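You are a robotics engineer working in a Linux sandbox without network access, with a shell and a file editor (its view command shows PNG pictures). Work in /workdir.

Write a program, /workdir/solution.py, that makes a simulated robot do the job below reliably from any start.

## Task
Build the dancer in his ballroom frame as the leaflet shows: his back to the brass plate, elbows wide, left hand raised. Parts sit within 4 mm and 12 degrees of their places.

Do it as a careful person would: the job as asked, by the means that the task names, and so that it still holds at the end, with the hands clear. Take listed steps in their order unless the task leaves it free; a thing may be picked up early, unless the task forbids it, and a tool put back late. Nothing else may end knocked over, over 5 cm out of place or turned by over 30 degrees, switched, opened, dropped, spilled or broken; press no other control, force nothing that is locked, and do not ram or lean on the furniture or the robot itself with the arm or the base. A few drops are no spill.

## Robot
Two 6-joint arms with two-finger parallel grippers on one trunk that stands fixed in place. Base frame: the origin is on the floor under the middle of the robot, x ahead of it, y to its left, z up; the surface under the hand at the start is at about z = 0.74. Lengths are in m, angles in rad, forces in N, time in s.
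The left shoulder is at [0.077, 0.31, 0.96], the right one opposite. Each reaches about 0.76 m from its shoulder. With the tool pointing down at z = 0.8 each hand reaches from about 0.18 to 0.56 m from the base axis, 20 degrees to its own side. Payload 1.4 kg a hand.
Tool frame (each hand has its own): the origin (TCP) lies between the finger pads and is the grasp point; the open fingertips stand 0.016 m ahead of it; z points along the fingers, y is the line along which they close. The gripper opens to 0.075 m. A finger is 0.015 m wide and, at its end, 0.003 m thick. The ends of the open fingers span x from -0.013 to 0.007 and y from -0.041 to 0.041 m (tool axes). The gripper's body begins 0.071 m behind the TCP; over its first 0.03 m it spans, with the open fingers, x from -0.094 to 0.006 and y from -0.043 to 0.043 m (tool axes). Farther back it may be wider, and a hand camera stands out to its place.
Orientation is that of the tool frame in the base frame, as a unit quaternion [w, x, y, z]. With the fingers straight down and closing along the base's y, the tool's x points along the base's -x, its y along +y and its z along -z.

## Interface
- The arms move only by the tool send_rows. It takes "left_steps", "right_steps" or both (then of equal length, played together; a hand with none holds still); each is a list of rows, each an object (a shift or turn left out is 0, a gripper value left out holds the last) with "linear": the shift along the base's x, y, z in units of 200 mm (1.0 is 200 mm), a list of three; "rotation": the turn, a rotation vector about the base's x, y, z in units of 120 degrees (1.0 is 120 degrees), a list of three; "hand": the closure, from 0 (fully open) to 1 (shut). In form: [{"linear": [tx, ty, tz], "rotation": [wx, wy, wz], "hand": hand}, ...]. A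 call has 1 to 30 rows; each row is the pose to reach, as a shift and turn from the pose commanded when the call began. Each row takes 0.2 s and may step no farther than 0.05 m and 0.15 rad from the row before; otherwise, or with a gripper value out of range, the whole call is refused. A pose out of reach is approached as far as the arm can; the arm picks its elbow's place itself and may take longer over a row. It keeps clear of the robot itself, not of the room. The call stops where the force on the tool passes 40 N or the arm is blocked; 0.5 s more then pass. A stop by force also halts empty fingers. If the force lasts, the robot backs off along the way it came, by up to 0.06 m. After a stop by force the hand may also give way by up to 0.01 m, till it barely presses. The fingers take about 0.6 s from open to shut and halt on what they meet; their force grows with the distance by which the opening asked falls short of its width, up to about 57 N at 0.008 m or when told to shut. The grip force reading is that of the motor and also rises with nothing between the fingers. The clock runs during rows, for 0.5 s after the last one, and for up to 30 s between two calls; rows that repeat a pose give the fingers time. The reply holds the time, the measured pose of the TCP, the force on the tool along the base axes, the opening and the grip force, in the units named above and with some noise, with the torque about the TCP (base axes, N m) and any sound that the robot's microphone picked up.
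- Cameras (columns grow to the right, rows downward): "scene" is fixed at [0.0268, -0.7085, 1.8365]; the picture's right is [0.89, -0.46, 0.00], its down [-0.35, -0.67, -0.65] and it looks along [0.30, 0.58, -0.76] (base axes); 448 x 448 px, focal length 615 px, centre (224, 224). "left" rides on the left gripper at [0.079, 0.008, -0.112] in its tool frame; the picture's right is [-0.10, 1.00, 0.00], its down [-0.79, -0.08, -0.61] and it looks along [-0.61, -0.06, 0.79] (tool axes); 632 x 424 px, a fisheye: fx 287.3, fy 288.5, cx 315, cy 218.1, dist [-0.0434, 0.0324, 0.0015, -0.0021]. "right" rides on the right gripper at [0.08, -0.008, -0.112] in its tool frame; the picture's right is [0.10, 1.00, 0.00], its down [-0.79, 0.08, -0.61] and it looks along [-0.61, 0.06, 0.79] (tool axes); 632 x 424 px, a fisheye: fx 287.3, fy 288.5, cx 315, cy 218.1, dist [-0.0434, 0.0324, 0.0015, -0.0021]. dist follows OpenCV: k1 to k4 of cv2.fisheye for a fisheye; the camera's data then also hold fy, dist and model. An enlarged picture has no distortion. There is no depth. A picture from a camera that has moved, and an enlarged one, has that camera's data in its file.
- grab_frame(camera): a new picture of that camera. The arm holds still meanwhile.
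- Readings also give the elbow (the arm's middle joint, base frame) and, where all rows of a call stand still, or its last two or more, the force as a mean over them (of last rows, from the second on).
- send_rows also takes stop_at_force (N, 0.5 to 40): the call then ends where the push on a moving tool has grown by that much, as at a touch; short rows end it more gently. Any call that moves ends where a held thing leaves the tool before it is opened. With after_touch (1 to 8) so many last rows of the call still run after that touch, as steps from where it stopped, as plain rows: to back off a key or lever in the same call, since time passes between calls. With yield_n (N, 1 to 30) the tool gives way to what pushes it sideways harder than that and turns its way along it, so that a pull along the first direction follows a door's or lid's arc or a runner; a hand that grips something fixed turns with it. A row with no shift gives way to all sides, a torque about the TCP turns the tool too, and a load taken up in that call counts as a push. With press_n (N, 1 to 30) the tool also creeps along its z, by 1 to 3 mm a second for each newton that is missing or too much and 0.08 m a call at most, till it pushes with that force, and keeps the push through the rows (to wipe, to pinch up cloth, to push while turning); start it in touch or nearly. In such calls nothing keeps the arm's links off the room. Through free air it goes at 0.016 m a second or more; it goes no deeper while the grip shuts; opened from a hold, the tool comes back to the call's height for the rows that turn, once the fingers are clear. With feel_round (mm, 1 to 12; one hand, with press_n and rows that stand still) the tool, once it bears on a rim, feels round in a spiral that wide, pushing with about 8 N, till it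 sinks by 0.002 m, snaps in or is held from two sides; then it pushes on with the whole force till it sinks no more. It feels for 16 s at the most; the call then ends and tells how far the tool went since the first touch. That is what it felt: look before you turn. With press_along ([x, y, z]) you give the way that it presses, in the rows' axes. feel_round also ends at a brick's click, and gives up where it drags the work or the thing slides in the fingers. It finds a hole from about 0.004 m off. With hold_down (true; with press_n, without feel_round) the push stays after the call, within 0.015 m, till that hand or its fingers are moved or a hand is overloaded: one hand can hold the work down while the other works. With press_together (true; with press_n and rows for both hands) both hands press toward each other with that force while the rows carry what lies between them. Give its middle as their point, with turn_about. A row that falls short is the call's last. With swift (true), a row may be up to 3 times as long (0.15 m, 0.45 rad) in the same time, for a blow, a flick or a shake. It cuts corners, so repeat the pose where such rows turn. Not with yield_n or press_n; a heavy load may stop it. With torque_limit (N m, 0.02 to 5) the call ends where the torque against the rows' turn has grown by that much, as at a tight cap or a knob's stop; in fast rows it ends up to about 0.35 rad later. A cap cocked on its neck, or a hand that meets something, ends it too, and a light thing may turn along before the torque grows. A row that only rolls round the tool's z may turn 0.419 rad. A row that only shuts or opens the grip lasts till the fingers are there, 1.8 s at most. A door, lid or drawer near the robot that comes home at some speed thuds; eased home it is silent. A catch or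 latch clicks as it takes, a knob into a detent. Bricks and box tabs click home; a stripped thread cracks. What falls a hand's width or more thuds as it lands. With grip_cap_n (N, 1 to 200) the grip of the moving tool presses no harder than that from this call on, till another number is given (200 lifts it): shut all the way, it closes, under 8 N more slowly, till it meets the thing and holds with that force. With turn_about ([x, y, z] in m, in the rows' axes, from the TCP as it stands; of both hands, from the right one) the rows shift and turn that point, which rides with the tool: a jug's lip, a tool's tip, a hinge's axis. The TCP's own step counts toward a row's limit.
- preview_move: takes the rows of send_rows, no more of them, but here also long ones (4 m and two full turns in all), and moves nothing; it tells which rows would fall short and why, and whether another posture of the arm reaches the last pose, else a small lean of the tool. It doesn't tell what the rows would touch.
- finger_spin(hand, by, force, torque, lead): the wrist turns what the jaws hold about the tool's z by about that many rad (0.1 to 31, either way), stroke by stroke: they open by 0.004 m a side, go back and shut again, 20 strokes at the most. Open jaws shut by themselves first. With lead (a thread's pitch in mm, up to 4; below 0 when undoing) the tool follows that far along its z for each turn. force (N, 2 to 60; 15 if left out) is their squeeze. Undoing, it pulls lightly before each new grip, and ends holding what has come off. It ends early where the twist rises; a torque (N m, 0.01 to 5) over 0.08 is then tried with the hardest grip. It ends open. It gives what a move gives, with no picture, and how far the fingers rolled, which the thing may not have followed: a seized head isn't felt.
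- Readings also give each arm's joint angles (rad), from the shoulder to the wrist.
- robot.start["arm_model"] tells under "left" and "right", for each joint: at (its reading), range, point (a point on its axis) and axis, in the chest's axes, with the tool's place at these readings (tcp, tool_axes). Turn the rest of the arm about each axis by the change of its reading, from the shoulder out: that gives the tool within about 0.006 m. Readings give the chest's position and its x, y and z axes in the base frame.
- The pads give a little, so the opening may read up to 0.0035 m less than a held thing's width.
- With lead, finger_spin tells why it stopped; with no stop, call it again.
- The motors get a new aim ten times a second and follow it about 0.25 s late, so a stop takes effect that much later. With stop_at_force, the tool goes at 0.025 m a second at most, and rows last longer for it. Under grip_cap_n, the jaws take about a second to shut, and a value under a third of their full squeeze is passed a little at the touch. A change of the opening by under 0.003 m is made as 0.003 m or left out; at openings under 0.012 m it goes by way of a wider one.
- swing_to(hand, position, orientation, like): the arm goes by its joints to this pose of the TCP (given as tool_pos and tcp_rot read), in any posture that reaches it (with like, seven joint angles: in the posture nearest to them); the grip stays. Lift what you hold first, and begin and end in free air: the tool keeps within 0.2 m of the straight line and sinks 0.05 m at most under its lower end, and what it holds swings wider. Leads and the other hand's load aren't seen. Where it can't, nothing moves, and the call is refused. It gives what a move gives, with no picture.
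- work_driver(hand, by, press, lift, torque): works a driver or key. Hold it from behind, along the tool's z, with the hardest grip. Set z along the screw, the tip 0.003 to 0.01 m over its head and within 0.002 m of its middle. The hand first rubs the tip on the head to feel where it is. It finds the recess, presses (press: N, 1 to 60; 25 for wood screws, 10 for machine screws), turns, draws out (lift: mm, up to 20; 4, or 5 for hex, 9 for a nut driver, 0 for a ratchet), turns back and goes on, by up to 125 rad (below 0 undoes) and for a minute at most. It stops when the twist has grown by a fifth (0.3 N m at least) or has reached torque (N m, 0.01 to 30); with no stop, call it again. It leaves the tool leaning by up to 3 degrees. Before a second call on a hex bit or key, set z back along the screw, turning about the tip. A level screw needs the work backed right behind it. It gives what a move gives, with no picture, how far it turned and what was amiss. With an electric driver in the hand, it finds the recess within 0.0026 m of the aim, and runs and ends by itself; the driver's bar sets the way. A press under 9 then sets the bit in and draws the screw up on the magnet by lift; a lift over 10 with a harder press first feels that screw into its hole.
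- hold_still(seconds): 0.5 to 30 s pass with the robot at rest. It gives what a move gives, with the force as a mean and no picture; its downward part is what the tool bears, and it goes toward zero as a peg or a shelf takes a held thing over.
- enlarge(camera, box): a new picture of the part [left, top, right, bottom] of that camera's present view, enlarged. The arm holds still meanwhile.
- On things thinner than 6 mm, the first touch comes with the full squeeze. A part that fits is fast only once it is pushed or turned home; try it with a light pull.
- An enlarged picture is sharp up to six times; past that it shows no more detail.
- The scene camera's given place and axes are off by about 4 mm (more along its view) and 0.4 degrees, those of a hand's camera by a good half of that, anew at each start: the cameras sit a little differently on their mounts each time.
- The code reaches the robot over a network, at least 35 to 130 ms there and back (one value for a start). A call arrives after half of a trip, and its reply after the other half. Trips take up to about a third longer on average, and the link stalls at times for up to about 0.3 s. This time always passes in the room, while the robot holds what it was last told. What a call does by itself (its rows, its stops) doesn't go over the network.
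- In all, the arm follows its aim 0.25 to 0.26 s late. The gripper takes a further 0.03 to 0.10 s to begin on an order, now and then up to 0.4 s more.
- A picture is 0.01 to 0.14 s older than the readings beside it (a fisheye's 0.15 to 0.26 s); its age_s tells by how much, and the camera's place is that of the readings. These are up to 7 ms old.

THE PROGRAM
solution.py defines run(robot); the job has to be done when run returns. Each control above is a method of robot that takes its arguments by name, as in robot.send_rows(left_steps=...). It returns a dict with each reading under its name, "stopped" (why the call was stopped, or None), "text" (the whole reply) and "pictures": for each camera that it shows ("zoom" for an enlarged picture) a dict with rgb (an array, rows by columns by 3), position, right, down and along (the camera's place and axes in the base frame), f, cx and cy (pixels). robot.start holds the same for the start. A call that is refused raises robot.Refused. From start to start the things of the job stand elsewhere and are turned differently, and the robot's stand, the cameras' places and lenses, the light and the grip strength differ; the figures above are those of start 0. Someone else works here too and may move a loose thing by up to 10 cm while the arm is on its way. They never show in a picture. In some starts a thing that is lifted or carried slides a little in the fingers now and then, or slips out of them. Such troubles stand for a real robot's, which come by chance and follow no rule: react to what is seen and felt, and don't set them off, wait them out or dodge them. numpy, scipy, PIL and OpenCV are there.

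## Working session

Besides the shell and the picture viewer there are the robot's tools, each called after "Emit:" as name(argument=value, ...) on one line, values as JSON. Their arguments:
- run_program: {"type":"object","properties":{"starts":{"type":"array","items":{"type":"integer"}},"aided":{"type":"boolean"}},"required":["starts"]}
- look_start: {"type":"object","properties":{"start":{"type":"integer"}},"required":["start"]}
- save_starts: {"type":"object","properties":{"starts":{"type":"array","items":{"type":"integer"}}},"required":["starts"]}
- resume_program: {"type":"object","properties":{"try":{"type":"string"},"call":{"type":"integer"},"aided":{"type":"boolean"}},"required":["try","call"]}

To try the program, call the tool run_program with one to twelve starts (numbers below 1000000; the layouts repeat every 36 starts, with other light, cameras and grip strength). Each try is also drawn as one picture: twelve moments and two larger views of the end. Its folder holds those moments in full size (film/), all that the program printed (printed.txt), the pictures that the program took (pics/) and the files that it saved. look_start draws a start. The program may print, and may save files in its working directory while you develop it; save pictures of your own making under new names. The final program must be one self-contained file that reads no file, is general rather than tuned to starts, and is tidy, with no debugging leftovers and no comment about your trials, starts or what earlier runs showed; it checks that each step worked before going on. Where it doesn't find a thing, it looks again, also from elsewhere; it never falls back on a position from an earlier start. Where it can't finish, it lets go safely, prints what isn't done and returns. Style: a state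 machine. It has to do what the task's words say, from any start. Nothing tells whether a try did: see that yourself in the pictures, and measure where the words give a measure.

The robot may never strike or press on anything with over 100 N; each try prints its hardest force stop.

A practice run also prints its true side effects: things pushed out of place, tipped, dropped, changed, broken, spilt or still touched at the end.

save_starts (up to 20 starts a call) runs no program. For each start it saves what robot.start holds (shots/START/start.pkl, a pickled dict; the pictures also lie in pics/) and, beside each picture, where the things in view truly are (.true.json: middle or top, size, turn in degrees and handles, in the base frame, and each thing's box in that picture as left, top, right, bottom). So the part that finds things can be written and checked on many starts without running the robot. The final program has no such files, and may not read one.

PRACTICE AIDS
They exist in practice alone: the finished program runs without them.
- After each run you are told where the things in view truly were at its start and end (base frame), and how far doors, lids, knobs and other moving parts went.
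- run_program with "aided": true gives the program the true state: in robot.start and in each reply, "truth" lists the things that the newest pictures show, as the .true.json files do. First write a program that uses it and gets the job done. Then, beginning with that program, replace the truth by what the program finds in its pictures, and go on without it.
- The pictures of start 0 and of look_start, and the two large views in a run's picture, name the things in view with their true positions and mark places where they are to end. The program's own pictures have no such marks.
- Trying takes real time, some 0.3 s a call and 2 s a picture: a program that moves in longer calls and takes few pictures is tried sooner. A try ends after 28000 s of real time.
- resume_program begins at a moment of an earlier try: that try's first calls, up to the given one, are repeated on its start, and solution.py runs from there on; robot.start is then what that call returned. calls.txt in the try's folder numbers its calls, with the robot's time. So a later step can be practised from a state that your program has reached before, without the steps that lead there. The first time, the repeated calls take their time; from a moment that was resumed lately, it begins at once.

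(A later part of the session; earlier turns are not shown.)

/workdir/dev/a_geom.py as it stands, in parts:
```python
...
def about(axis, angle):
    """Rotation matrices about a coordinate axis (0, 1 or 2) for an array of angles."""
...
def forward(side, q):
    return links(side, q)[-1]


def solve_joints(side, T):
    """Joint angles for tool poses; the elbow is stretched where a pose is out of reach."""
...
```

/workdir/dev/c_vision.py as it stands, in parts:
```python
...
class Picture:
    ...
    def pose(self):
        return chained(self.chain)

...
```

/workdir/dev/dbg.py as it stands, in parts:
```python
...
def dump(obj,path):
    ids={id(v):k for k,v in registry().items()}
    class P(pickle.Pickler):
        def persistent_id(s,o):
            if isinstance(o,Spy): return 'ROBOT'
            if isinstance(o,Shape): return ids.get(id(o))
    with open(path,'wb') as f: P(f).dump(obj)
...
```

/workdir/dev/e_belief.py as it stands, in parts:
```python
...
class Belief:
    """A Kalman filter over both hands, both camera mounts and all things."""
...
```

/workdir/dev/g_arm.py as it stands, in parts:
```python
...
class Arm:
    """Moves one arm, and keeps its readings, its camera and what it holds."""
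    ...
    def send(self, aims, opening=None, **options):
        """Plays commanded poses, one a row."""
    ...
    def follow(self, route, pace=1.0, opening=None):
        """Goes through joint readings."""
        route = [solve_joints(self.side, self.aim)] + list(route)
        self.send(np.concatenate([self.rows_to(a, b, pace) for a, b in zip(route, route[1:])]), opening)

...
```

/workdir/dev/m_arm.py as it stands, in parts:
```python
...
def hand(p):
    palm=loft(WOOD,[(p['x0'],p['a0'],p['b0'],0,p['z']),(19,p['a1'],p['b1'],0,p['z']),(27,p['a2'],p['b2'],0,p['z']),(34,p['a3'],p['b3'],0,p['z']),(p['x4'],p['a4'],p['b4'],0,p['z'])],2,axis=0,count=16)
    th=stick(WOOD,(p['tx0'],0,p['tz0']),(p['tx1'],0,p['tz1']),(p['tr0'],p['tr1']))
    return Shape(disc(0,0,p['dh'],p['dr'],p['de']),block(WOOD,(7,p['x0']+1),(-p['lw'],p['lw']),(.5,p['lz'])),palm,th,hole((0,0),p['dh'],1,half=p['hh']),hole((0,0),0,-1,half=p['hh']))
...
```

```bash
cd /workdir/dev; cat k_plan.py
```

```text
from j_find import *


# ---------------------------------------------------------------- the leaflet's steps

class Step:
    """One part goes down on a peg. Its seat (mm, degrees) is given in the axes of the thing that bears the peg."""

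    def __init__(self, name, kind, bearer, seat, yaw, peg_length, turns=1):
        self.name, self.kind, self.bearer, self.length = name, kind, bearer, peg_length * MM
        self.seat = pose(about(2, yaw * DEG), np.multiply(seat, MM))
        self.seats = self.seat @ pose(about(2, np.arange(turns) * 2 * np.pi / turns))
        if kind == 'waist ring':
            self.seats = np.concatenate([self.seats, self.seats @ pose(about(0, np.pi), 11 * MM * EZ)])


STEPS = [
    *[Step(f'{side} {kind}', kind, 'plinth', (x, -7.5, z), 0, 164 - z, turns)
      for kind, z, turns in (('shoe', 16, 1), ('shin', 30, 4), ('thigh', 88, 4)) for side, x in (('left', -16.65), ('right', 16.65))],
    Step('pelvis', 'pelvis', 'plinth', (0, -7.5, 147), 0, 17, 2),
    Step('lower waist ring', 'waist ring', 'pelvis', (0, 0, 30), 0, 44, 2),
    Step('upper waist ring', 'waist ring', 'pelvis', (0, 0, 41), 0, 33, 2),
    Step('chest', 'chest', 'pelvis', (0, 0, 52), 0, 22),
    Step('left scapula', 'left scapula', 'chest', (-30.7, 0, 42), 0, 23.9),
    Step('right scapula', 'right scapula', 'chest', (30.7, 0, 42), 0, 23.9),
    Step('left upper arm', 'upper arm', 'chest', (-30.7, 0, 49.8), 165, 16.1),
    Step('right upper arm', 'upper arm', 'chest', (30.7, 0, 49.8), 15, 16.1),
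    Step('raised forearm', 'raised forearm', 'left upper arm', (55.5, 0, 8.9), 0, 8.4),
    Step('level forearm', 'level forearm', 'right upper arm', (55.5, 0, 8.9), 90, 8.4),
    Step('raised hand', 'raised hand', 'raised forearm', (11.4, 0, 50), 0, 8.9),
    Step('level hand', 'level hand', 'level forearm', (47.45, 0, 0), 0, 8.4),
    Step('neck ring', 'neck ring', 'chest', (0, 0, 67.8), 0, 26, 4),
    Step('head', 'head', 'chest', (0, 0, 78.9), 0, 14.9),
]


# ---------------------------------------------------------------- grips

def around(axis=EZ, start=EX, angles=range(0, 180, 15)):
    """Lines across an axis, at these angles (degrees) from a start."""
    axes = frame(axis, start)
    return [np.cos(angle * DEG) * axes[:, 0] + np.sin(angle * DEG) * axes[:, 1] for angle in angles]


ROLLED, SWUNG = around(EX, EY, (0, 15, 30, 45, 68, 90, 112, 135, 150, 165)), around(EZ, EY, range(-45, 46, 15))
# Where each part may be pinched: a point (mm), the lines along which the fingers close, and a cost.
PINCHES = {
    'shoe': [((0, 3, 6.5), [EX], 0), ((0, 14, 6), [EX], 0.1), ((0, 12.85, 5), [EY], 1.5), ((0, 8, 7), [EZ], 1)],
    'shin': [((0, 0, 33), around(), 0.1), ((0, 0, 44), around(), 0)],
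    'thigh': [((0, 0, 34), around(), 0.2), ((0, 0, 46), around(), 0)],
    'pelvis': [((0, 0, 15), [EY], 0), ((0, 0, 13), [EX], 0.8), ((0, 0, 48), [EX, EY], 0.2), ((0, 0, 62), [EX, EY], 0.4)],
    'waist ring': [((0, 0, 5.5), [EY], 0), ((0, 0, 5.5), [EX], 0.5), ((14, 0, 5.5), [EZ], 0.5), ((-14, 0, 5.5), [EZ], 0.5)],
    'chest': [((0, 0, 29), [EY], 0), ((0, 0, 50), [EY], 0.5), ((0, 0, 80), [EX, EY], 0.3), ((0, 0, 86), [EX, EY], 0.4),
              ((0, 0, 11), [EX], 2), *[((x * 30.7, 0, 59), around(angles=(15 * x, 90 + 15 * x)), 1.5) for x in (-1, 1)],
              *[((x, y, 21), [EZ], 1.5) for x in (-22, 22) for y in (-8, 8)]],
    'upper arm': [((0, 0, 9), SWUNG, 0.4), ((19, 0, 9), ROLLED, 0)],
    'raised forearm': [((1.5, 0, 12), around(), 0.3), ((4.2, 0, 24), around((1, 0, 4)), 0), ((7.5, 0, 37), around((1, 0, 3.5)), 0.3)],
    'level forearm': [((0, 0, 4.5), SWUNG, 0.4), ((22, 0, 0), ROLLED, 0)],
    'raised hand': [((0, 0, 7), around(angles=range(-30, 31, 15)), 0.1), ((0, 0, 20), [EX], 0.3), ((0, 0, 27), [EY], 0.6)],
    'level hand': [((0, 0, 5), SWUNG, 0.3), ((20, 0, 1.6), [EY], 0), ((26, 0, 3), [EY], 0.3), ((32, 0, 1.6), [EZ], 1.2), ((0, 0, 4.5), [EZ], 0.5)],
    'neck ring': [((0, 0, 5.5), around(), 0), ((0, 0, 7.5), around(), 0.3), ((0, 0, 5.5), [EZ], 1)],
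    'head': [((0, -0.6, 26), around(), 0)],
}
for _side, _kind in ((-1, 'left scapula'), (1, 'right scapula')):
    PINCHES[_kind] = [((0, -14, 3.9), [EX], 0), ((0, -2, 3.9), [EX], 0), ((0, -8, 3.9), [EY], 0.1), ((0, -12, 3.9), [EZ], 0.5),
                      ((-15 * _side, -24.4, -14), [EY], 0.8), ((-17 * _side, -24.4, 1), [EY], 0.8)]
# Where on the pads (tool axes, mm) the pinched point may lie, and a cost.
PADS = [((0, 0, 3), 0), ((0, 0, 8), 0.15), ((0, 0, 11.5), 0.5), ((3.5, 0, 11), 0.7), ((-3.5, 0, 11), 0.7)]


def backed(tools, distance):
    return shifted(tools, -distance * tools[..., :3, 2])


class Grips:
    """Ways to hold a part: the tool's poses in the part's axes, with the widths between the pads, and costs."""

    def __init__(self, poses, widths, costs):
        self.poses, self.widths, self.costs = poses, widths, costs
        self.openings = np.minimum(widths + 13 * MM, WIDEST)

    def plus(self, hold, width):
        return Grips(np.concatenate([self.poses, hold[None]]), np.append(self.widths, width), np.append(self.costs, 0))


def pinch(shape, centre, line, pads):
    """The tool's poses, widths and costs for one pinch. Slanted faces cost more."""
    points, normals, _ = shape.skin(1.2 * MM)
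    along = (points - centre) @ line
    near = np.linalg.norm(points - centre - along[:, None] * line, axis=1) < 3 * MM
    near &= np.abs(along) < (36 * MM if np.abs(along[near]).min() > 4.5 * MM else 5 * MM)
    ends = along[near].min(), along[near].max()
    slant = max(np.arccos(min(abs(unit(normals[near & (np.abs(along - end) < 2 * MM)].sum(0)) @ line), 1)) for end in ends)
    points = points[(along > ends[0] - 3 * MM) & (along < ends[1] + 3 * MM)]
    across = frame(line, EZ if abs(line[2]) < 0.9 else EX)[:, [1, 2, 0]] @ about(1, np.arange(24) * 15 * DEG)
    rotations = np.concatenate([across, across @ about(2, np.pi)])
    for pad, cost in pads:
        for T in pose(rotations, centre - rotations @ pad * MM):
            x, y, z = apply(inverse(T), points).T / MM
            y = y[(np.abs(x) < 6.4) & (np.abs(z - 3) < 10.4)] * MM
            yield shifted(T, T[:3, 1] * (y.min() + y.max()) / 2), np.ptp(y), cost + min(slant / (20 * DEG), 1.2) ** 2


@functools.cache
def grips(kind):
    shape = SHAPES[kind]
    found = [(T, width, cost + more) for centre, lines, cost in PINCHES[kind] for line in lines
             for T, width, more in pinch(shape, np.multiply(centre, MM), line, PADS[:3] if len(lines) > 7 else PADS)]
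    poses, widths, costs = map(np.array, zip(*found))
    alone = Space([(shape, np.eye(4))])
    clear = np.min([alone.hand_clear(backed(poses, d), widths + 5 * MM, 3 * MM) for d in (0, 0.01, 0.02)], 0)
    keep = (clear > 0.5 * MM) & (widths < WIDEST - 5 * MM)
    return Grips(poses[keep], widths[keep], costs[keep])


def resting(kind, up):
    """The rotations in which a part may be put down, to be taken anew; among them the one nearest to its present up."""
    limb = [EZ, -EZ, EY, -EY]
    ups = {'left scapula': [-EZ, (0.7, 0, 0.7), (0, -0.7, 0.7), EY], 'right scapula': [-EZ, (-0.7, 0, 0.7), (0, -0.7, 0.7), EY],
           'level hand': [(0.25, 0, 1), EY, -EY], 'raised hand': [EZ, EX, -EX], 'chest': [EZ, EY, -EY], 'upper arm': limb,
           'level forearm': limb, 'waist ring': [EZ, -EZ], 'neck ring': [EZ, -EZ], 'shoe': [EZ, EX, -EX]}.get(kind, [EZ])
    steady = rests(SHAPES[kind])
    return np.swapaxes(frame(steady[np.unique((np.array(ups + [up]) @ steady.T).argmax(1))], [0.8, 0.5, 0.33]), 1, 2)


# ---------------------------------------------------------------- planning how a part gets to its seat

STAND_OFF, BACK_OFF, LIFT, THREADED = 30 * MM, 40 * MM, 25 * MM, 9 * MM
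REGRIP_COST, DETOUR_COST = 4.0, 14.0    # of one more grip, and of a way on that isn't known yet


def penalty(margin, least, enough):
    """A cost that rises as a margin shrinks, and is endless below the least."""
    return np.where(margin > least, 2 * ((enough - margin) / (enough - least)).clip(0) ** 2, np.inf)


def varied(poses, costs, count):
    """The numbers of cheap poses that differ from each other."""
    costs, chosen = costs.copy(), []
    while len(chosen) < count and np.isfinite(costs.min()):
        chosen.append(costs.argmin())
        shift, angle = gap(poses, poses[chosen[-1]])
        costs += (1 - shift / 0.015 - angle / 0.7).clip(0) * 2
        costs[chosen[-1]] = np.inf
    return chosen


class Plan:
    """The next move of a part: which arm holds it how, and where it goes.
    way 'seat': the goal is a seat in the bearer's axes, and the fingers let go at the release height above it.
    way 'table' or 'air': the goal is a pose in the room, in which the part is taken anew."""

    def __init__(self, cost, part, arm, table, grip, way, goal, release=0.0):
        self.cost, self.part, self.arm, self.way, self.goal, self.release = cost, part, arm, way, goal, release
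        self.hold, self.width, self.opening = table.poses[grip], table.widths[grip], table.openings[grip]


class Planner:
    """Finds grips with which a part can be taken and set on its peg, if need be by way of the table or of the other hand."""

    def __init__(self, room):
        self.room = room

    def reach(self, arm, tools):
        """The cost of tool poses for the joints."""
        return penalty(slack(arm.hand.joints(tools, rough=True)), 0.05, 0.25)

    def at_rest(self, arm, space, tools, openings, costs):
        """The costs of taking or leaving a part with these tool poses."""
        ways = [tools, backed(tools, BACK_OFF / 2), backed(tools, BACK_OFF), shifted(tools, LIFT * EZ)]
        costs = costs + np.max([self.reach(arm, way) for way in ways], 0)
        clear = np.full(len(tools), FAR)
        for way in ways[:4 if space.balls is None else 3]:
            k = np.flatnonzero(np.isfinite(costs) & (clear > 1 * MM))
            if len(k):
                clear[k] = np.min([clear[k], space.hand_clear(way[k], openings[k], 8 * MM), space.arm_clear(arm.side, way[k])], 0)
        return costs + penalty(clear, 1.5 * MM, 7 * MM)

    def at_seat(self, arm, space, step, seat, table, costs):
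        """The costs of setting a part on its peg with each grip, and how high above its seat each would let go."""
        def tools_at(height, k):
            return shifted(seat, height * EZ) @ table.poses[k]

        alive, best, release = np.flatnonzero(np.isfinite(costs)), np.full(len(costs), np.inf), np.zeros(len(costs))
        clear, strain = np.full(len(costs), 8 * MM), np.zeros(len(costs))
        least = max(step.length - THREADED, 1.5 * MM)
        for height in [step.length + STAND_OFF, step.length + 8 * MM, step.length, *np.linspace(least, 1.5 * MM, int(least / 0.012) + 2)]:
            strain[alive] = np.maximum(strain[alive], self.reach(arm, tools_at(height, alive)))
            alive = alive[np.isfinite(strain[alive]) & (clear[alive] > 1 * MM)]
            if not len(alive):
                break
            tools, widths = tools_at(height, alive), table.widths[alive]
            clear[alive] = np.min([clear[alive], space.hand_clear(tools, widths, 8 * MM), space.arm_clear(arm.side, tools)], 0)
            if height <= least:
                free = np.min([clear[alive]] + [space.hand_clear(backed(tools, d), widths + 7 * MM, 8 * MM)
                                                for d in (0, 0.012, 0.025, BACK_OFF)], 0)
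                cost = penalty(free, 1 * MM, 6 * MM) + np.maximum(strain[alive], self.reach(arm, backed(tools, BACK_OFF))) \
                    + height / 0.025 + (height / 0.04) ** 2
                better = cost < best[alive]
                best[alive[better]], release[alive[better]] = cost[better], height
        return costs + best, release

    def taking(self, arm, part, table):
        """The cost for an arm to come to hold the part with each grip."""
        room, holder = self.room, self.room.holder(part)
        if arm is holder:
            return np.append(np.full(len(table.poses) - 1, np.inf), 0)
        leaving = [item for d in (0, BACK_OFF / 2) for item in hand_outline(backed(holder.tool, d), holder.opening + 8 * MM)] if holder else []
        space = room.space(arm if holder else None, without=[part], extra=leaving)
        return self.at_rest(arm, space, part.pose @ table.poses, table.openings, table.costs + 2 * bool(holder))

    def plan(self, part, step, bearer, avoid=()):
        """The cheapest plan for a part, or None. avoid: arms and grips that didn't work."""
        room, table, holder = self.room, grips(part.kind), self.room.holder(part)
        space = room.space(without=[part])
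        if holder:
            table = table.plus(inverse(part.T), holder.opening + 1 * MM)
        taking = np.array([self.taking(arm, part, table) for arm in room.arms])
        if not np.isfinite(taking.min()):
            return None
        dislike = np.zeros_like(taking)
        for arm, hold in avoid:
            shift, angle = gap(table.poses, hold)
            dislike[room.arms.index(arm)] += 2 * ((shift < 12 * MM) & (angle < 25 * DEG))

        def seating(wanted):
            found = np.array([[self.at_seat(arm, space, step, bearer.pose @ seat, table, costs) for seat in step.seats]
                              for arm, costs in zip(room.arms, np.where(wanted, dislike, np.inf))])
            return found[:, :, 0].min(1), found[:, :, 0].argmin(1), found[:, :, 1]

        direct, which, release = seating(taking < taking.min() + REGRIP_COST)
        side, grip = np.unravel_index((taking + direct).argmin(), direct.shape)
        plans = [Plan(taking[side, grip] + direct[side, grip], part, room.arms[side], table, grip, 'seat',
                      step.seats[which[side, grip]], release[side, which[side, grip], grip])]
        if plans[0].cost > taking.min() + REGRIP_COST + 1:
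            onward = np.minimum(seating(True)[0], DETOUR_COST) + dislike + table.costs + REGRIP_COST
            plans += self.by_air(part, space, table, taking + dislike, onward) + self.by_table(part, space, table, taking + dislike, onward)
        best = min(plans, key=lambda plan: plan.cost)
        return best if np.isfinite(best.cost) else None

    def by_air(self, part, space, table, taking, onward):
        """Plans in which the other hand takes the part over."""
        pairs = []
        for side in (0, 1):
            lasts = np.array(varied(table.poses, onward[1 - side], 120))
            for first in varied(table.poses, taking[side], 10):
                giver = Space([item for d, more in ((0, 0), (0, 8 * MM), (BACK_OFF / 2, 8 * MM))
                               for item in hand_outline(backed(table.poses[first], d), table.widths[first] + more)])
                clear = np.min([giver.hand_clear(backed(table.poses[lasts], d), table.openings[lasts], 9 * MM) for d in (0, 0.02)], 0)
                costs = taking[side, first] + onward[1 - side, lasts] + penalty(clear, 3 * MM, 8 * MM)
                pairs += [(costs[k], side, first, lasts[k]) for k in np.argsort(costs)[:3] if np.isfinite(costs[k])]
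        for cost, side, first, last in sorted(pairs)[:12]:
            meeting = self.meeting(self.room.arms[side], space, table.poses[[first, last]], table.openings[last])
            if meeting is not None:
                return [Plan(cost, part, self.room.arms[side], table, first, 'air', meeting)]
        return []

    def meeting(self, giver, space, holds, opening):
        """A pose for a part in which two hands can hold it at once, or None."""
        room, count = self.room, 20000
        arms = giver, room.other(giver)
        places = pose(Rotation.random(count, room.random).as_matrix(), room.random.uniform((0.26, -0.2, 0.84), (0.45, 0.25, 1.12), (count, 3)))
        costs = 4 * places[:, 2, 3] + sum(self.reach(arm, backed(places @ hold, d)) for arm, hold in zip(arms, holds) for d in (0, BACK_OFF))
        for k in np.argsort(costs)[:min(150, np.isfinite(costs).sum())]:
            tools = places[k] @ holds
            ways = [np.stack([tool, backed(tool, BACK_OFF)]) for tool in tools]
            if all(min(space.hand_clear(way, opening).min(), space.arm_clear(arm.side, way, ball_centres(other.side, other.hand.joints(tool))).min())
                   > 18 * MM for arm, other, way, tool in zip(arms, arms[::-1], ways, tools[::-1])):
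                return places[k]
        return None

    def places(self, part, space):
        """Poses in which a part might be put down on free places of the table."""
        room, shape = self.room, part.shape
        spots = flat_poses(room.table.T, np.arange(-0.12, 0.25, 0.015), np.arange(-0.45, 0.46, 0.015))[:, :3, 3]
        spots[:, 2] = space.ground(spots)
        points = space.bundles.reshape(-1, 3)
        points = points[(points[:, 2] > TABLE_HEIGHT + MAT_HEIGHT + 0.5 * MM) & (points[:, 2] < 1.1)]
        low = points[:, 2] < TABLE_HEIGHT + 0.05
        free = np.min([cKDTree(points[low, :2]).query(spots[:, :2])[0], cKDTree(points[~low, :2]).query(spots[:, :2])[0] - 0.035,
                       np.abs(space.off_mats(spots)) + 0.012], 0) - shape.radius
        chosen = []
        for want in ((0.3, 0.02), (0.4, 0.0), (0.33, -0.14), (0.4, 0.2), (0.38, 0.36), (0.3, 0.3)):
            merit = np.minimum(free, 0.05) - 0.25 * np.linalg.norm(spots[:, :2] - want, axis=1)
            merit[free < 0.015] = -np.inf
            if np.isfinite(merit.max()):
                chosen.append(merit.argmax())
                free[np.linalg.norm(spots - spots[chosen[-1]], axis=1) < 0.03] = 0
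        rotations = (about(2, np.arange(12) * 30 * DEG) @ resting(part.kind, part.pose[2, :3])[:, None]).reshape(-1, 3, 3)
        offsets = -rotations @ shape.middle
        offsets[:, 2] = -(rotations[:, 2] @ shape.hull.T).min(1)
        return pose(rotations, spots[chosen][:, None] + offsets).reshape(-1, 4, 4)

    def by_table(self, part, space, table, taking, onward):
        """Plans in which the part is put down first. The costs of a place are guessed low, and checked once it looks best."""
        arms, places, checked = self.room.arms, self.places(part, space), set()
        costs = np.full((2, len(places), len(table.poses)), np.inf, np.float32)
        useful = np.flatnonzero((taking.min(0) < taking.min() + 6) | (onward.min(0) < onward.min() + 6))
        for p, place in enumerate(places):
            k = useful[table.poses[useful, :3, 2] @ place[2, :3] < -0.3]
            k = k[apply(place @ table.poses[k], PALM.hull)[..., 2].min(1) > space.ground(place[:3, 3]) + 5 * MM]
            for side, arm in enumerate(arms):
                costs[side, p, k] = self.reach(arm, place @ table.poses[k])
        for _ in range(80 if len(places) else 0):
            total = taking[:, None] + costs + (costs + onward[:, None]).min((0, 2))[:, None]
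            side, p, grip = np.unravel_index(total.argmin(), total.shape)
            if not np.isfinite(total.min()):
                break
            if p in checked:
                return [Plan(total.min(), part, arms[side], table, grip, 'table', places[p])]
            checked.add(p)
            for side, arm in enumerate(arms):
                costs[side, p] = self.at_rest(arm, space, places[p] @ table.poses, table.openings, np.where(np.isfinite(costs[side, p]), 0, np.inf))
        return []
```

```bash
cd /workdir/dev; cat l_job.py drive.py vs.py ed.py dbg.py t5.py
```

```text
from k_plan import *


# ---------------------------------------------------------------- the job

class Job:
    """A state machine. Each state does one thing, checks it, and gives the next state."""

    def __init__(self, robot):
        self.room = Room(robot)
        self.finder, self.planner = Finder(self.room), Planner(self.room)
        self.built, self.step, self.part, self.plan = {}, None, None, None
        self.avoid, self.pictures = [], []

    def run(self, state):
        while state:
            try:
                state = state()
            except Setback as setback:
                print(f'{self.step.name if self.step else "survey"}: {setback}')
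                state = self.recover

    # ------------------------------------------------------------ helpers

    @property
    def arm(self):
        return self.plan.arm

    @property
    def bearer(self):
        return self.built.get(self.step.bearer, self.room.plinth)

    def tool_at(self, height):
        """The tool's pose in which the held part is that high above its seat."""
        return self.bearer.pose @ shifted(self.plan.goal, height * EZ) @ inverse(self.part.T)

    def off_seat(self):
        """The part's pose as seen from its seat."""
        return inverse(self.bearer.pose @ self.plan.goal) @ self.part.pose

    def watch(self, points, work):
        """Sets the other arm's camera to see the points from across the working arm's view."""
        room = self.room
        own = unit((work[0] @ self.arm.camera)[:3, 3] - points.mean(0))
        watcher = room.other(self.arm)
        if not room.visit(watcher, points, 0.26, lambda ways: 4 * (ways @ own) ** 2 + 2 * np.abs(ways[:, 2] - 0.4), work, self.part):
            room.park(watcher)
        for arm in room.arms:
            self.finder.take_stock(arm, [])

    def look(self, point, width):
        """Enlarged pictures of a place from each hand that faces it."""
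        self.pictures = [self.room.snap(arm, point, width) for arm in self.room.arms if arm.faces(point)]
        return self.pictures

    def look_at_part(self):
        return self.look(self.part.middle, 2.2 * self.part.shape.radius + 30 * MM)

    def look_at_peg(self, reach):
        """Learns how the held part stands to the figure."""
        room, part = self.room, self.part
        tip = apply(self.bearer.pose @ self.plan.goal, self.step.length * EZ)
        points = np.concatenate([apply(part.pose, part.shape.hull), [tip - 0.03 * EZ]])
        middle = (points.min(0) + points.max(0)) / 2
        pictures = self.look(middle, 2 * np.linalg.norm(points - middle, axis=1).max() + 25 * MM)
        near = [thing for thing in self.built.values() if thing is self.bearer or np.linalg.norm(thing.middle - tip) < 0.08]
        verdict = room.observe(pictures, [part, room.plinth] + near + self.arm.fingers, reach)
        print('   peg',{t.kind:None if v is None else round(v,2) for t,v in verdict.items()},'off',twist(self.off_seat())*1000,'hold',twist(inverse(self.plan.hold)@inverse(part.T))*1000)
        if min(verdict[part] or 0, verdict[self.bearer] or 0) < 0.3:
            raise Setback('the part or its peg is not where it should be')

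    # ------------------------------------------------------------ states

    def survey(self):
        self.finder.survey()
        return self.choose

    def choose(self):
        """Takes up the leaflet's next step, with the part that is easiest to bring."""
        self.step, self.avoid = next((step for step in STEPS if step.name not in self.built), None), []
        if self.step is None:
            return None
        loose = [part for part in self.room.parts if part.kind == self.step.kind and part not in self.built.values()]
        plans = list(filter(None, [self.planner.plan(part, self.step, self.bearer) for part in loose]))
        self.plan = min(plans, key=lambda plan: plan.cost)
        self.part = self.plan.part
        return self.approach

    def decide(self):
        """Plans the part's next move from where it is now."""
        self.plan = self.planner.plan(self.part, self.step, self.bearer, self.avoid)
        if self.arm.held is not self.part:
            return self.approach
        return {'seat': self.carry, 'table': self.put_down, 'air': self.offer}[self.plan.way]

    def approach(self):
        """Brings the open hand before the part, and looks at it closely."""
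        room, arm, part = self.room, self.arm, self.part
        before = part.pose
        tool = before @ self.plan.hold
        arm.grip(self.plan.opening)
        room.travel(arm, backed(tool, BACK_OFF))
        if not room.holder(part):
            self.watch(apply(before, part.shape.skin(part.shape.radius / 2)[0]), [tool, backed(tool, BACK_OFF), shifted(tool, LIFT * EZ)])
        if not self.finder.examine(part, self.look_at_part(), variants(part.kind)):
            raise Setback('the part is not where it was')
        shift, angle = gap(before @ self.plan.hold, part.pose @ self.plan.hold)
        return self.take if shift < 6 * MM and angle < 10 * DEG else self.decide

    def take(self):
        """Closes the fingers on the part, and frees it from the table or from the other hand."""
        room, arm, part, plan = self.room, self.arm, self.part, self.plan
        giver = room.holder(part)
        arm.glide(backed(part.pose @ plan.hold, 10 * MM), within=1.5 * MM)
        room.observe(self.look_at_part(), [part] + arm.fingers, 3 * MM)
        arm.glide(part.pose @ plan.hold, stride=6 * MM, within=0.6 * MM)
        print('   take miss',twist(inverse(part.pose@plan.hold)@arm.tool)*1000)
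        arm.grip(0)
        print('   width',plan.width*1000,arm.opening*1000)
        if not -5 * MM < arm.opening - plan.width < 3 * MM:
            raise Setback('the fingers missed the part')
        arm.held = part
        if giver:
            self.let_go(giver, 8 * MM)
        room.assume(part, arm.tool @ inverse(plan.hold), arm.hand)
        if not giver:
            arm.glide(shifted(arm.tool, LIFT * EZ), within=3 * MM)
        return self.gauge

    def gauge(self):
        """Measures how the part sits in the fingers."""
        if not self.finder.examine(self.part, self.look_at_part(), variants(self.part.kind)):
            raise Setback('the part is not in the fingers')
        return self.decide

    def let_go(self, arm, wider):
        arm.grip(arm.opening + 1.5 * MM + wider)
        arm.held = None
        arm.glide(backed(arm.tool, BACK_OFF), within=4 * MM)

    def put_down(self):
        """Sets the part on a free place of the table."""
        room, arm, part = self.room, self.arm, self.part
        tool = self.plan.goal @ inverse(part.T)
        room.travel(arm, shifted(tool, LIFT * EZ))
        self.finder.take_stock(arm, [])
        arm.glide(shifted(tool, 0.5 * MM * EZ), stride=8 * MM)
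        room.assume(part, self.plan.goal, room.mat_near(part.middle))
        self.let_go(arm, 11 * MM)
        if not self.finder.examine(part, [room.snap(arm, part.middle, 2.2 * part.shape.radius + 30 * MM)], [np.eye(4)]):
            raise Setback('the part did not stay as it was put down')
        return self.decide

    def offer(self):
        """Holds the part out for the other hand."""
        self.room.travel(self.arm, self.plan.goal @ inverse(self.part.T))
        return self.decide

    def carry(self):
        """Brings the part above its peg."""
        step, plan = self.step, self.plan
        self.room.travel(self.arm, self.tool_at(step.length + STAND_OFF))
        work = [self.tool_at(step.length + h) for h in (3 * MM, STAND_OFF)] + [backed(self.tool_at(plan.release), d) for d in (0, BACK_OFF)]
        seat = self.bearer.pose @ plan.goal
        self.watch(apply(seat, np.concatenate([ring(square(0.006), step.length + h) for h in (-0.006, 0.002, 0.008)])), work)
        self.room.belief.loosen(self.part, self.part.scatter(*GRIP_PLAY, self.arm.tool[:3, 1]))
        self.look_at_peg(5 * MM)
        return self.align

    def align(self):
        """Brings the hole just above the peg's tip."""
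        arm, length = self.arm, self.step.length
        for height in (10 * MM, 3 * MM, 2.5 * MM, 2 * MM, 2 * MM):
            arm.glide(self.tool_at(length + height), within=0.5 * MM, point=self.part.T[:3, 3])
            print('   glided',twist(self.off_seat())*1000)
            self.look_at_peg(2.5 * MM)
            off = twist(self.off_seat())
            if off[2] < length + 5 * MM and np.linalg.norm(off[:2]) < 0.6 * MM and np.linalg.norm(off[3:]) < 2 * DEG:
                break
        return self.thread

    def thread(self):
        """Lowers the hole over the peg's tip."""
        arm, step = self.arm, self.step
        arm.glide(self.tool_at(max(step.length - THREADED, self.plan.release)), stride=3 * MM, point=self.part.T[:3, 3])
        print('   threaded',twist(self.off_seat())*1000,'lead',arm.lead*1000,arm.force)
        self.look_at_peg(4 * MM)
        return self.lower

    def lower(self):
        """Guides the part down its peg, and lets go."""
        room, arm, part = self.room, self.arm, self.part
        arm.glide(self.tool_at(self.plan.release), point=part.T[:3, 3])
        print('   lowered',twist(self.off_seat())*1000,'lead',arm.lead*1000,arm.force)
        room.assume(part, self.bearer.pose @ self.plan.goal, room.plinth)
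        self.let_go(arm, 6 * MM)
        return self.verify

    def verify(self):
        """Checks that the part sits on its seat."""
        room, part = self.room, self.part
        room.belief.loosen(room.plinth, room.plinth.scatter(1.5 * MM, 0, 0, 0.02))
        pictures = self.look_at_part()
        verdict = room.observe(pictures, [room.plinth] + list(self.built.values()), 5 * MM)
        ok = self.finder.examine(part, pictures, [pose(position=h * EZ) for h in np.arange(0, self.plan.release + 4 * MM, 5 * MM)])
        room.observe(pictures, [room.plinth, part] + list(self.built.values()), 2 * MM)
        print('   verify',ok,verdict[room.plinth],twist(self.off_seat())*1000)
        self.built[self.step.name] = part
        return self.choose

    def recover(self):
        return None
"""dev driver: logs states, checkpoints each step, draws fits"""
import os,sys,glob,json,traceback
from l_job import *
import dbg,viz
np.set_printoptions(precision=1,suppress=True,linewidth=200)
def drive(robot,stop=None,resume=None,patch=None):
    sys.stdout=open('log.txt','w',1);os.makedirs('ck',exist_ok=True);os.makedirs('v',exist_ok=True)
    robot=dbg.Spy(robot)
    if resume:
        path,n=resume;obj=dbg.load(path,robot);robot.n=n
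        if isinstance(obj,Finder):
            J=Job.__new__(Job);J.room,J.finder,J.planner=obj.room,obj,Planner(obj.room);J.built={};J.step=J.part=J.plan=None;J.avoid=[];J.pictures=[];name='choose'
        else: J,name=obj
    else: J=Job(robot);name='survey'
    if patch: patch(J)
    cnt=[0]
    obs=Room.observe
    def observe(room,pictures,things,*a,**k):
        v=obs(room,pictures,things,*a,**k)
        if any(p.fisheye is None for p in pictures) and any(t.kind not in('finger',) for t in things) and J.step:
            ims=[viz.draw(p,th,bl,count=150) for p,th,bl in room.views(pictures,things)]
            h=max(i.shape[0] for i in ims);im=np.hstack([np.pad(i,((0,h-i.shape[0]),(0,0),(0,0))) for i in ims])
            cv2.imwrite(f'v/{robot.n:04d}.jpg',im[...,::-1],[1,85])
        return v
    Room.observe=observe
    state=getattr(J,name)
    while state:
        name=state.__name__
        p=J.plan
        print(robot.stamp(),name.upper(),J.step.name if J.step else '',f'{p.arm.side} {p.way} c{p.cost:.1f} w{p.width*1000:.0f} rel{p.release*1000:.0f}' if p and name in('approach','carry','put_down','offer') else '')
        if name in('choose','decide','carry','recover','align'): 
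            J.pictures=[];dbg.dump((J,name),f'ck/{robot.n:04d}_{name}.pkl')
        if stop and stop(J,name): break
        try: state=J.advance(state) if hasattr(J,'advance') else state()
        except Setback as e: print('SETBACK',e);state=J.recover
        except Exception: traceback.print_exc(file=sys.stdout);break
    print(robot.stamp(),'END')
import cv2,numpy as np,sys
d=sys.argv[1];ims=[cv2.imread(f'/workdir/runs/{d}/v/{int(n):04d}.jpg') for n in sys.argv[2:]]
ims=[cv2.resize(i,None,fx=min(900/i.shape[1],450/i.shape[0]),fy=min(900/i.shape[1],450/i.shape[0]),interpolation=cv2.INTER_AREA) for i in ims]
ims=[np.pad(i,((0,450-i.shape[0]),(0,900-i.shape[1]),(0,0))) for i in ims]
for i,n in zip(ims,sys.argv[2:]): cv2.putText(i,n,(3,14),0,0.5,(0,255,255),1)
if len(ims)>1 and len(ims)%2: ims.append(ims[0]*0)
cv2.imwrite('/workdir/pics/t.png',ims[0] if len(ims)==1 else np.vstack([np.hstack(ims[k:k+2]) for k in range(0,len(ims),2)]))
def sub(f,*pairs):
    s=open('/workdir/dev/'+f).read()
    for a,b in pairs:
        assert s.count(a)==1,(f,a,s.count(a))
        s=s.replace(a,b)
    open('/workdir/dev/'+f,'w').write(s)
"""dev harness: call counting, checkpoints"""
import pickle,io,time,os,sys,resource
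import numpy as np
from b_shape import Shape
def registry():
    R={}
    for mod in list(sys.modules.values()):
        if getattr(mod,'__file__',None) and '/workdir/dev/' in mod.__file__ and os.path.basename(mod.__file__)[1]=='_':
            for k,v in vars(mod).items():
                if isinstance(v,Shape): R[k]=v
                elif isinstance(v,(list,dict)) and k.isupper():
                    for kk,vv in (v.items() if isinstance(v,dict) else enumerate(v)):
                        if isinstance(vv,Shape): R[f'{k}/{kk}']=vv
    return R
class Spy:
    def __init__(s,robot,first=0):
        s.robot=robot;s.start=robot.start;s.Refused=robot.Refused;s.n=first;s.last=robot.start;s.t0=time.time();s.clock=0
    def __getattr__(s,name):
        f=getattr(s.robot,name)
        def call(**k):
            r=f(**k);s.n+=1;s.last=r;s.clock=r.get('clock',s.clock)
            if r.get('stopped') or 'short' in r.get('text',''): print('   !!',s.n,name,r.get('stopped'),[l for l in r['text'].split('\n') if 'short' in l])
            for l in r.get('text','').split('\n'):
                if 'sound' in l.lower() or 'heard' in l.lower(): print('   !!',s.n,l)
            return r
        return call
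    def stamp(s): return f"[{s.n} t={s.clock:.0f} real={time.time()-s.t0:.0f} cpu={time.process_time():.0f} mem={resource.getrusage(0).ru_maxrss//1024}]"
def dump(obj,path):
    ids={id(v):k for k,v in registry().items()}
    class P(pickle.Pickler):
        def persistent_id(s,o):
            if isinstance(o,Spy): return 'ROBOT'
            if isinstance(o,Shape): return ids.get(id(o))
    with open(path,'wb') as f: P(f).dump(obj)
def load(path,robot=None):
    R=registry()
    class U(pickle.Unpickler):
        def persistent_load(s,k): return robot if k=='ROBOT' else R[k]
    return U(open(path,'rb')).load()
import os
os.environ['OMP_NUM_THREADS']=os.environ['OPENBLAS_NUM_THREADS']='1'
from sv import *
from k_plan import *
def lean(T): return np.degrees(np.arccos(-T[2,2]))
def setq(arm,q): arm.hand.q=q;arm.hand.T=arm.hand.true(q)
for S in map(int,sys.argv[1:]):
    F=dbg.load(f'/workdir/runs/015_start{S}/room.pkl');R=F.room;P=Planner(R);built={'plinth':R.plinth};loose=list(R.parts);n=0;T0=time.time()
    print('start',S,R.plinth.pose[:2,3])
    for step in STEPS:
        o='';t=time.time();part=None
        for a in R.arms: setq(a,REST[a.side]);a.held=None
        if not [p for p in loose if p.kind==step.kind]: print('  MISSING',step.name);R.parts.append(R.add(step.kind,SHAPES[step.kind],built[step.bearer].pose@step.seat,PLAY));built[step.name]=R.parts[-1];continue
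        for hop in range(5):
            plans=[P.plan(p,step,built[step.bearer]) for p in ([part] if part else loose) if p.kind==step.kind];plans=[p for p in plans if p]
            if not plans:
                o+=' NONE';part=part or [p for p in loose if p.kind==step.kind][0];break
            pl=min(plans,key=lambda p:p.cost);part=pl.part;n+=1
            o+=f' [{pl.arm.side[0]} c{pl.cost:.1f} w{pl.width*1000:.0f} lean{lean(part.pose@pl.hold):.0f}'
            for a in R.arms: setq(a,REST[a.side]);a.held=None
            if pl.way=='table': part.put(pl.goal,R.table);o+=f'>{lean(part.pose@pl.hold):.0f} table]'
            elif pl.way=='air':
                setq(pl.arm,pl.arm.hand.joints(pl.goal@pl.hold));pl.arm.opening=pl.width-.001;part.put(pl.goal,pl.arm.hand);pl.arm.held=part;o+=f' air{pl.goal[:3,3]}]'
            else: o+=f'>{lean(built[step.bearer].pose@pl.goal@pl.hold):.0f} rel{pl.release*1000:.0f}]';break
        else: o+=' LOOP'
        part.put(built[step.bearer].pose@step.seat,R.plinth);built[step.name]=part;loose.remove(part)
        print(f'  {step.name:17s}{time.time()-t:3.0f}s',o,flush=True)
    print('transfers',n,'time',time.time()-T0)
```

```bash
cd /workdir; cat runs/016_start0/log.txt | cut -c1-220; ls runs/016_start0; sed -n 1,12p runs/016_start0/calls.txt; tail -5 runs/016_start0/calls.txt
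```

```text
[112 t=0 real=0 cpu=1 mem=93] CHOOSE  
[112 t=0 real=5 cpu=6 mem=130] APPROACH left shoe left seat c3.5 w21 rel24
   examine shoe 0.86/110 0.38/25 0.43/31 0.71/85 moved [-0.1 -0.3  0.4  3.5  1.3  3.5]
[119 t=126 real=28 cpu=7 mem=158] TAKE left shoe 
   take miss [-0.3  0.4  0.1 -0.2 -1.6  1.3]
   width 20.956246014593013 19.400000000000002
[131 t=138 real=42 cpu=8 mem=171] GAUGE left shoe 
   examine shoe 0.84/64 0.48/17 0.44/13 0.70/48 moved [  0.    0.3   0.5  -1.  -11.1   8.5]
[133 t=138 real=46 cpu=8 mem=180] DECIDE left shoe 
[133 t=138 real=46 cpu=8 mem=180] CARRY left shoe left seat c2.1 w20 rel24
   peg {'shoe': 0.81, 'plinth': 0.8, 'finger': 0.86} off [ -0.2  -1.1 177.8  10.  -23.   -5.8] hold [  0.1  -0.1  -0.1 -13.   -0.7  -0.8]
[140 t=158 real=81 cpu=14 mem=189] ALIGN left shoe 
   glided [ -0.5  -1.6 158.6  -7.2   2.6  -2.5]
   peg {'shoe': 0.87, 'plinth': 0.78, 'finger': 0.85} off [  0.2  -1.8 157.6  -6.2   8.5  -2.3] hold [ 0.1 -0.1 -0.  -7.5  0.5 -0.9]
   glided [ -0.   -0.2 150.9  -0.4   4.3  -3.1]
   peg {'shoe': 0.87, 'plinth': 0.79, 'finger': 0.86} off [  0.4  -0.5 150.7   0.7   6.4  -4. ] hold [ 0.1 -0.1 -0.  -5.4  0.8 -1.2]
   glided [ -0.5  -0.7 149.8  -3.4   2.1   0.4]
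   peg {'shoe': 0.87, 'plinth': 0.78, 'finger': 0.84} off [  0.1  -1.  149.6  -1.8   3.1  -1.9] hold [ 0.1 -0.1 -0.  -4.1  1.1 -1.3]
   glided [ -1.3  -0.4 150.1  -1.4   1.2   3.1]
   peg {'shoe': 0.87, 'plinth': 0.78, 'finger': 0.84} off [ -0.4  -0.3 149.8   0.9   0.6   2.3] hold [ 0.1 -0.  -0.  -3.5  1.4 -1.4]
[165 t=176 real=112 cpu=15 mem=189] THREAD left shoe 
   threaded [  0.   -0.1 139.1   2.2  -3.3   3.9] lead [ 3.9  9.1  9.7 -2.5 -1.8  6.2] [ 0.7 -0.4  2. ]
   peg {'shoe': 0.85, 'plinth': 0.78, 'finger': 0.84} off [  0.1  -0.3 138.7   5.1  -1.7   4. ] hold [ 0.1 -0.  -0.  -3.9  1.8 -1.7]
[170 t=180 real=118 cpu=15 mem=189] LOWER left shoe 
   lowered [-0.1 -0.  23.7  4.6 -3.1  2.4] lead [ 1.4 10.9 13.6 -4.8 -2.3 -2.6] [0.7 0.5 1.6]
[185 t=196 real=139 cpu=15 mem=189] VERIFY left shoe 
   examine shoe 0.65/53 0.66/55 0.34/7 0.33/4 0.34/5 0.22/-12 moved [ 0.3 -0.3  2.1  2.6  7.8 -8. ]
   verify True 0.7871825572098766 [  0.1  -0.2   1.3   3.7  11.3 -10.6]
[187 t=196 real=143 cpu=16 mem=189] CHOOSE left shoe 
[187 t=196 real=148 cpu=20 mem=189] APPROACH right shoe left table c7.5 w21 rel0
   examine shoe 0.84/96 0.56/46 0.51/41 0.72/66 moved [ 0.2  1.6 -0.5  2.2 -5.1  2.4]
[195 t=219 real=179 cpu=26 mem=189] TAKE right shoe 
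   take miss [-1.6  0.5 -1.5 -2.7 -1.4  1.1]
   width 20.769249776602337 19.400000000000002
[209 t=233 real=195 cpu=26 mem=189] GAUGE right shoe 
   examine shoe 0.92/93 0.47/30 0.54/39 0.74/65 moved [-0.1  1.1 -1.2  6.2  8.8  0.4]
[211 t=233 real=199 cpu=27 mem=189] DECIDE right shoe 
[211 t=233 real=201 cpu=29 mem=189] PUT_DOWN right shoe left table c6.2 w20 rel0
   examine shoe 0.90/130 moved [ -1.7   2.9   1.9 -37.5  34.4  -1.1]
[225 t=249 real=224 cpu=29 mem=189] DECIDE right shoe 
[225 t=249 real=225 cpu=30 mem=189] APPROACH right shoe left seat c4.6 w51 rel24
   examine shoe 0.87/101 0.59/56 0.54/51 0.73/83 moved [ -0.2  -1.4  -1.2  32.2 -23.7   5.3]
[232 t=262 real=246 cpu=32 mem=189] TAKE right shoe 
   take miss [ 3.9  1.2 -1.  -4.7 10.5  0.7]
   width 51.14274174259281 49.7
[246 t=276 real=263 cpu=32 mem=189] GAUGE right shoe 
   examine shoe 0.88/88 0.54/43 0.49/35 0.64/56 moved [ 3.4  0.1 -1.9  1.1 -9.6  0.7]
[248 t=276 real=267 cpu=33 mem=193] DECIDE right shoe 
[248 t=276 real=267 cpu=33 mem=193] CARRY right shoe left seat c2.1 w51 rel24
   peg {'shoe': 0.89, 'plinth': 0.86, 'finger': 0.76} off [  3.8  -1.2 175.1 -12.4 -14.5   8.5] hold [-0.2 -0.1  0.1 -3.1  4.2  2.7]
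[254 t=285 real=287 cpu=34 mem=199] ALIGN right shoe 
   glided [ -0.1  -0.3 158.3   1.8   1.8   0. ]
   peg {'shoe': 0.84, 'plinth': 0.9, 'finger': 0.64} off [ -1.1  -0.8 158.6   0.4  -2.9   1.1] hold [-0.2 -0.1  0.  -2.8  5.4  3.4]
   glided [ -0.9  -0.7 149.6  -6.5   3.3   5.7]
   peg {'shoe': 0.7, 'plinth': 0.91, 'finger': 0.64} off [ -1.3  -1.8 149.6  -9.7   1.9   6.3] hold [-0.2 -0.1  0.  -2.4  4.4  4. ]
   glided [  0.7   0.8 151.    3.2  -3.5  -3.7]
   peg {'shoe': 0.76, 'plinth': 0.91, 'finger': 0.63} off [ -0.2  -0.  151.2   1.1  -5.8  -3.7] hold [-0.2 -0.1  0.  -2.2  4.3  4. ]
[272 t=298 real=313 cpu=35 mem=199] THREAD right shoe 
   threaded [  0.4   0.2 139.7   2.1   1.2   2.5] lead [ -1.5  -8.3  -9.1  13.  -13.7  -5.1] [ 2.4 -1.8 -1.8]
   peg {'shoe': 0.75, 'plinth': 0.9, 'finger': 0.61} off [ -0.4  -0.2 139.8   1.6  -1.5   1.6] hold [-0.2 -0.1  0.  -2.2  4.6  4.1]
[281 t=305 real=326 cpu=35 mem=199] LOWER right shoe 
   lowered [-0.   0.4 24.3  3.7  0.7  5.3] lead [  2.8  -8.5   7.2   9.7 -16.5   9.6] [ 1.2  0.9 -1.7]
[298 t=323 real=351 cpu=35 mem=199] VERIFY right shoe 
   examine shoe 0.53/36 0.53/36 0.44/19 0.42/15 0.39/11 0.31/1 moved [-0.2 -0.1  1.8  2.2 11.6 -2.7]
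   verify True 0.7992007172485965 [-0.5 -0.1  0.8  6.  18.6 -7.9]
[300 t=323 real=355 cpu=36 mem=199] CHOOSE right shoe 
[300 t=323 real=359 cpu=40 mem=199] APPROACH left shin left seat c0.3 w21 rel2
SETBACK no free way for the left arm
[302 t=336 real=373 cpu=43 mem=199] RECOVER left shin 
[302 t=336 real=373 cpu=43 mem=199] END
calls.txt
ck
film
film.png
log.txt
pics
printed.txt
solution.py
v
1 3.7 s send_rows
2 5.6 s send_rows
3 6.0 s grab_frame
4 6.7 s enlarge
5 6.8 s enlarge
6 6.9 s enlarge
7 7.0 s enlarge
8 7.1 s enlarge
9 9.0 s send_rows
10 9.5 s grab_frame
11 10.1 s enlarge
12 10.2 s enlarge
298 323.0 s send_rows
299 323.4 s enlarge
300 323.5 s enlarge
301 328.6 s send_rows
302 336.4 s send_rows
```

```bash
cd /workdir; cat > solution.py <<'EOF'
import os
os.environ['OMP_NUM_THREADS']=os.environ['OPENBLAS_NUM_THREADS']='1'
import sys;sys.path.insert(0,'/workdir/dev')
from g_arm import *
import pickle
def run(robot):
    B=Belief();arms=[Arm(robot,s,B) for s in('left','right')];rng=np.random.default_rng(1);log=[]
    for arm,sg in zip(arms,(1,-1)):
        for pi,(p,inc) in enumerate((((0.33,0.36*sg,1.06),15),((0.5,0.36*sg,1.08),50))):
            T=pose(about(1,np.pi-inc*DEG),p)
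            q0=solve_joints(arm.side,T)
            arm.follow([q0]);qc=q0.copy()
            def go(qc,tag,rows=1):
                arm.send(np.repeat(forward(arm.side,qc)[None],rows,0));log.append((arm.side,pi,tag,qc.copy(),arm.hand.q.copy(),arm.force.copy()))
            go(qc,'hold')
            for d,n in ((1,12),(-1,20),(1,16)):
                for k in range(n):
                    qc=qc+d*0.002*np.array([1,1,-1,1,1,1]);go(qc,'ramp')
                go(qc,'hold')
            for k in range(24):
                qc=q0+rng.normal(size=6)*0.014;go(qc,'rand')
                if k%3==0: go(qc,'hold')
    pickle.dump(log,open('servo.pkl','wb'))
EOF
```

```text
(no output)
```

Emit:
run_program(starts=[0,3])

```text
start 0: the program ran to its end; ended at 281 s after 340 calls; force stops 0; side effects: none; picture: runs/017_start0/film.png
truly, at the start (base frame, m): figure plinth middle [0.384, 0.175, 0.822], turned -106.0 degrees; toy shoe middle [0.278, 0.451, 0.753], turned -116.0 degrees; toy shoe middle [0.339, 0.007, 0.755], turned -5.0 degrees; pelvis block middle [0.54, 0.38, 0.785], turned -90.0 degrees; chest block middle [0.54, -0.025, 0.795], turned -90.0 degrees; waist ring middle [0.368, 0.556, 0.751], turned 71.0 degrees; waist ring middle [0.277, -0.161, 0.751], turned -46.0 degrees; left scapula middle [0.44, 0.348, 0.754], turned -11.0 degrees; right scapula middle [0.457, -0.018, 0.775], turned -90.0 degrees; upper arm middle [0.388, 0.392, 0.757], turned 90.0 degrees; upper arm middle [0.388, -0.027, 0.757], turned -90.0 degrees; raised forearm middle [0.459, 0.464, 0.777], turned -169.0 degrees; level forearm middle [0.352, -0.214, 0.749], turned -6.0 degrees; raised hand middle [0.459, 0.541, 0.766], turned 88.0 degrees; level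 hand middle [0.422, -0.187, 0.758], turned 45.0 degrees; neck ring middle [0.377, 0.463, 0.753], turned -58.0 degrees
truly, at the end (base frame, m): figure plinth middle [0.384, 0.175, 0.822], turned -106.0 degrees; toy shoe middle [0.278, 0.451, 0.753], turned -116.0 degrees; toy shoe middle [0.339, 0.007, 0.755], turned -5.0 degrees; pelvis block middle [0.54, 0.38, 0.785], turned -90.0 degrees; chest block middle [0.54, -0.025, 0.795], turned -90.0 degrees; waist ring middle [0.368, 0.556, 0.751], turned 71.0 degrees; waist ring middle [0.277, -0.161, 0.751], turned -46.0 degrees; left scapula middle [0.44, 0.348, 0.754], turned -11.0 degrees; right scapula middle [0.457, -0.018, 0.775], turned -90.0 degrees; upper arm middle [0.388, 0.392, 0.757], turned 90.0 degrees; upper arm middle [0.388, -0.027, 0.757], turned -90.0 degrees; raised forearm middle [0.459, 0.464, 0.777], turned -169.0 degrees; level forearm middle [0.352, -0.214, 0.749], turned -6.0 degrees; raised hand middle [0.459, 0.541, 0.766], turned 88.0 degrees; level hand middle [0.422, -0.187, 0.758], turned 45.0 degrees; neck ring middle [0.377, 0.463, 0.753], turned -58.0 degrees

start 3: the program ran to its end; ended at 277 s after 340 calls; force stops 0; side effects: none; picture: runs/017_start3/film.png
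truly, at the start (base frame, m): figure plinth middle [0.338, 0.177, 0.822], turned -12.0 degrees; toy shoe middle [0.204, 0.344, 0.755], turned 73.0 degrees; toy shoe middle [0.197, 0.005, 0.755], turned -115.0 degrees; pelvis block middle [0.492, 0.381, 0.782], turned -143.0 degrees; chest block middle [0.44, -0.01, 0.795], turned -88.0 degrees; waist ring middle [0.222, 0.439, 0.753], turned -90.0 degrees; waist ring middle [0.223, -0.069, 0.753], turned -88.0 degrees; left scapula middle [0.23, 0.246, 0.746], turned 163.0 degrees; right scapula middle [0.357, -0.006, 0.775], turned -88.0 degrees; upper arm middle [0.29, 0.391, 0.757], turned 90.0 degrees; upper arm middle [0.288, -0.019, 0.757], turned -88.0 degrees; raised forearm middle [0.351, 0.534, 0.777], turned 176.0 degrees; level forearm middle [0.326, -0.208, 0.749], turned -136.0 degrees; raised hand middle [0.383, 0.582, 0.758], turned 29.0 degrees; level hand middle [0.177, -0.121, 0.747], turned -97.0 degrees; neck ring middle [0.21, 0.586, 0.745], turned -58.0 degrees
truly, at the end (base frame, m): figure plinth middle [0.338, 0.177, 0.822], turned -12.0 degrees; toy shoe middle [0.204, 0.344, 0.755], turned 73.0 degrees; toy shoe middle [0.197, 0.005, 0.755], turned -115.0 degrees; pelvis block middle [0.492, 0.381, 0.782], turned -143.0 degrees; chest block middle [0.44, -0.01, 0.795], turned -88.0 degrees; waist ring middle [0.222, 0.439, 0.753], turned -90.0 degrees; waist ring middle [0.223, -0.069, 0.753], turned -88.0 degrees; left scapula middle [0.23, 0.246, 0.746], turned 163.0 degrees; right scapula middle [0.357, -0.006, 0.775], turned -88.0 degrees; upper arm middle [0.29, 0.391, 0.757], turned 90.0 degrees; upper arm middle [0.288, -0.019, 0.757], turned -88.0 degrees; raised forearm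 middle [0.351, 0.534, 0.777], turned 176.0 degrees; level forearm middle [0.326, -0.208, 0.749], turned -136.0 degrees; raised hand middle [0.383, 0.582, 0.758], turned 29.0 degrees; level hand middle [0.177, -0.121, 0.747], turned -97.0 degrees; neck ring middle [0.21, 0.586, 0.745], turned -58.0 degrees
```

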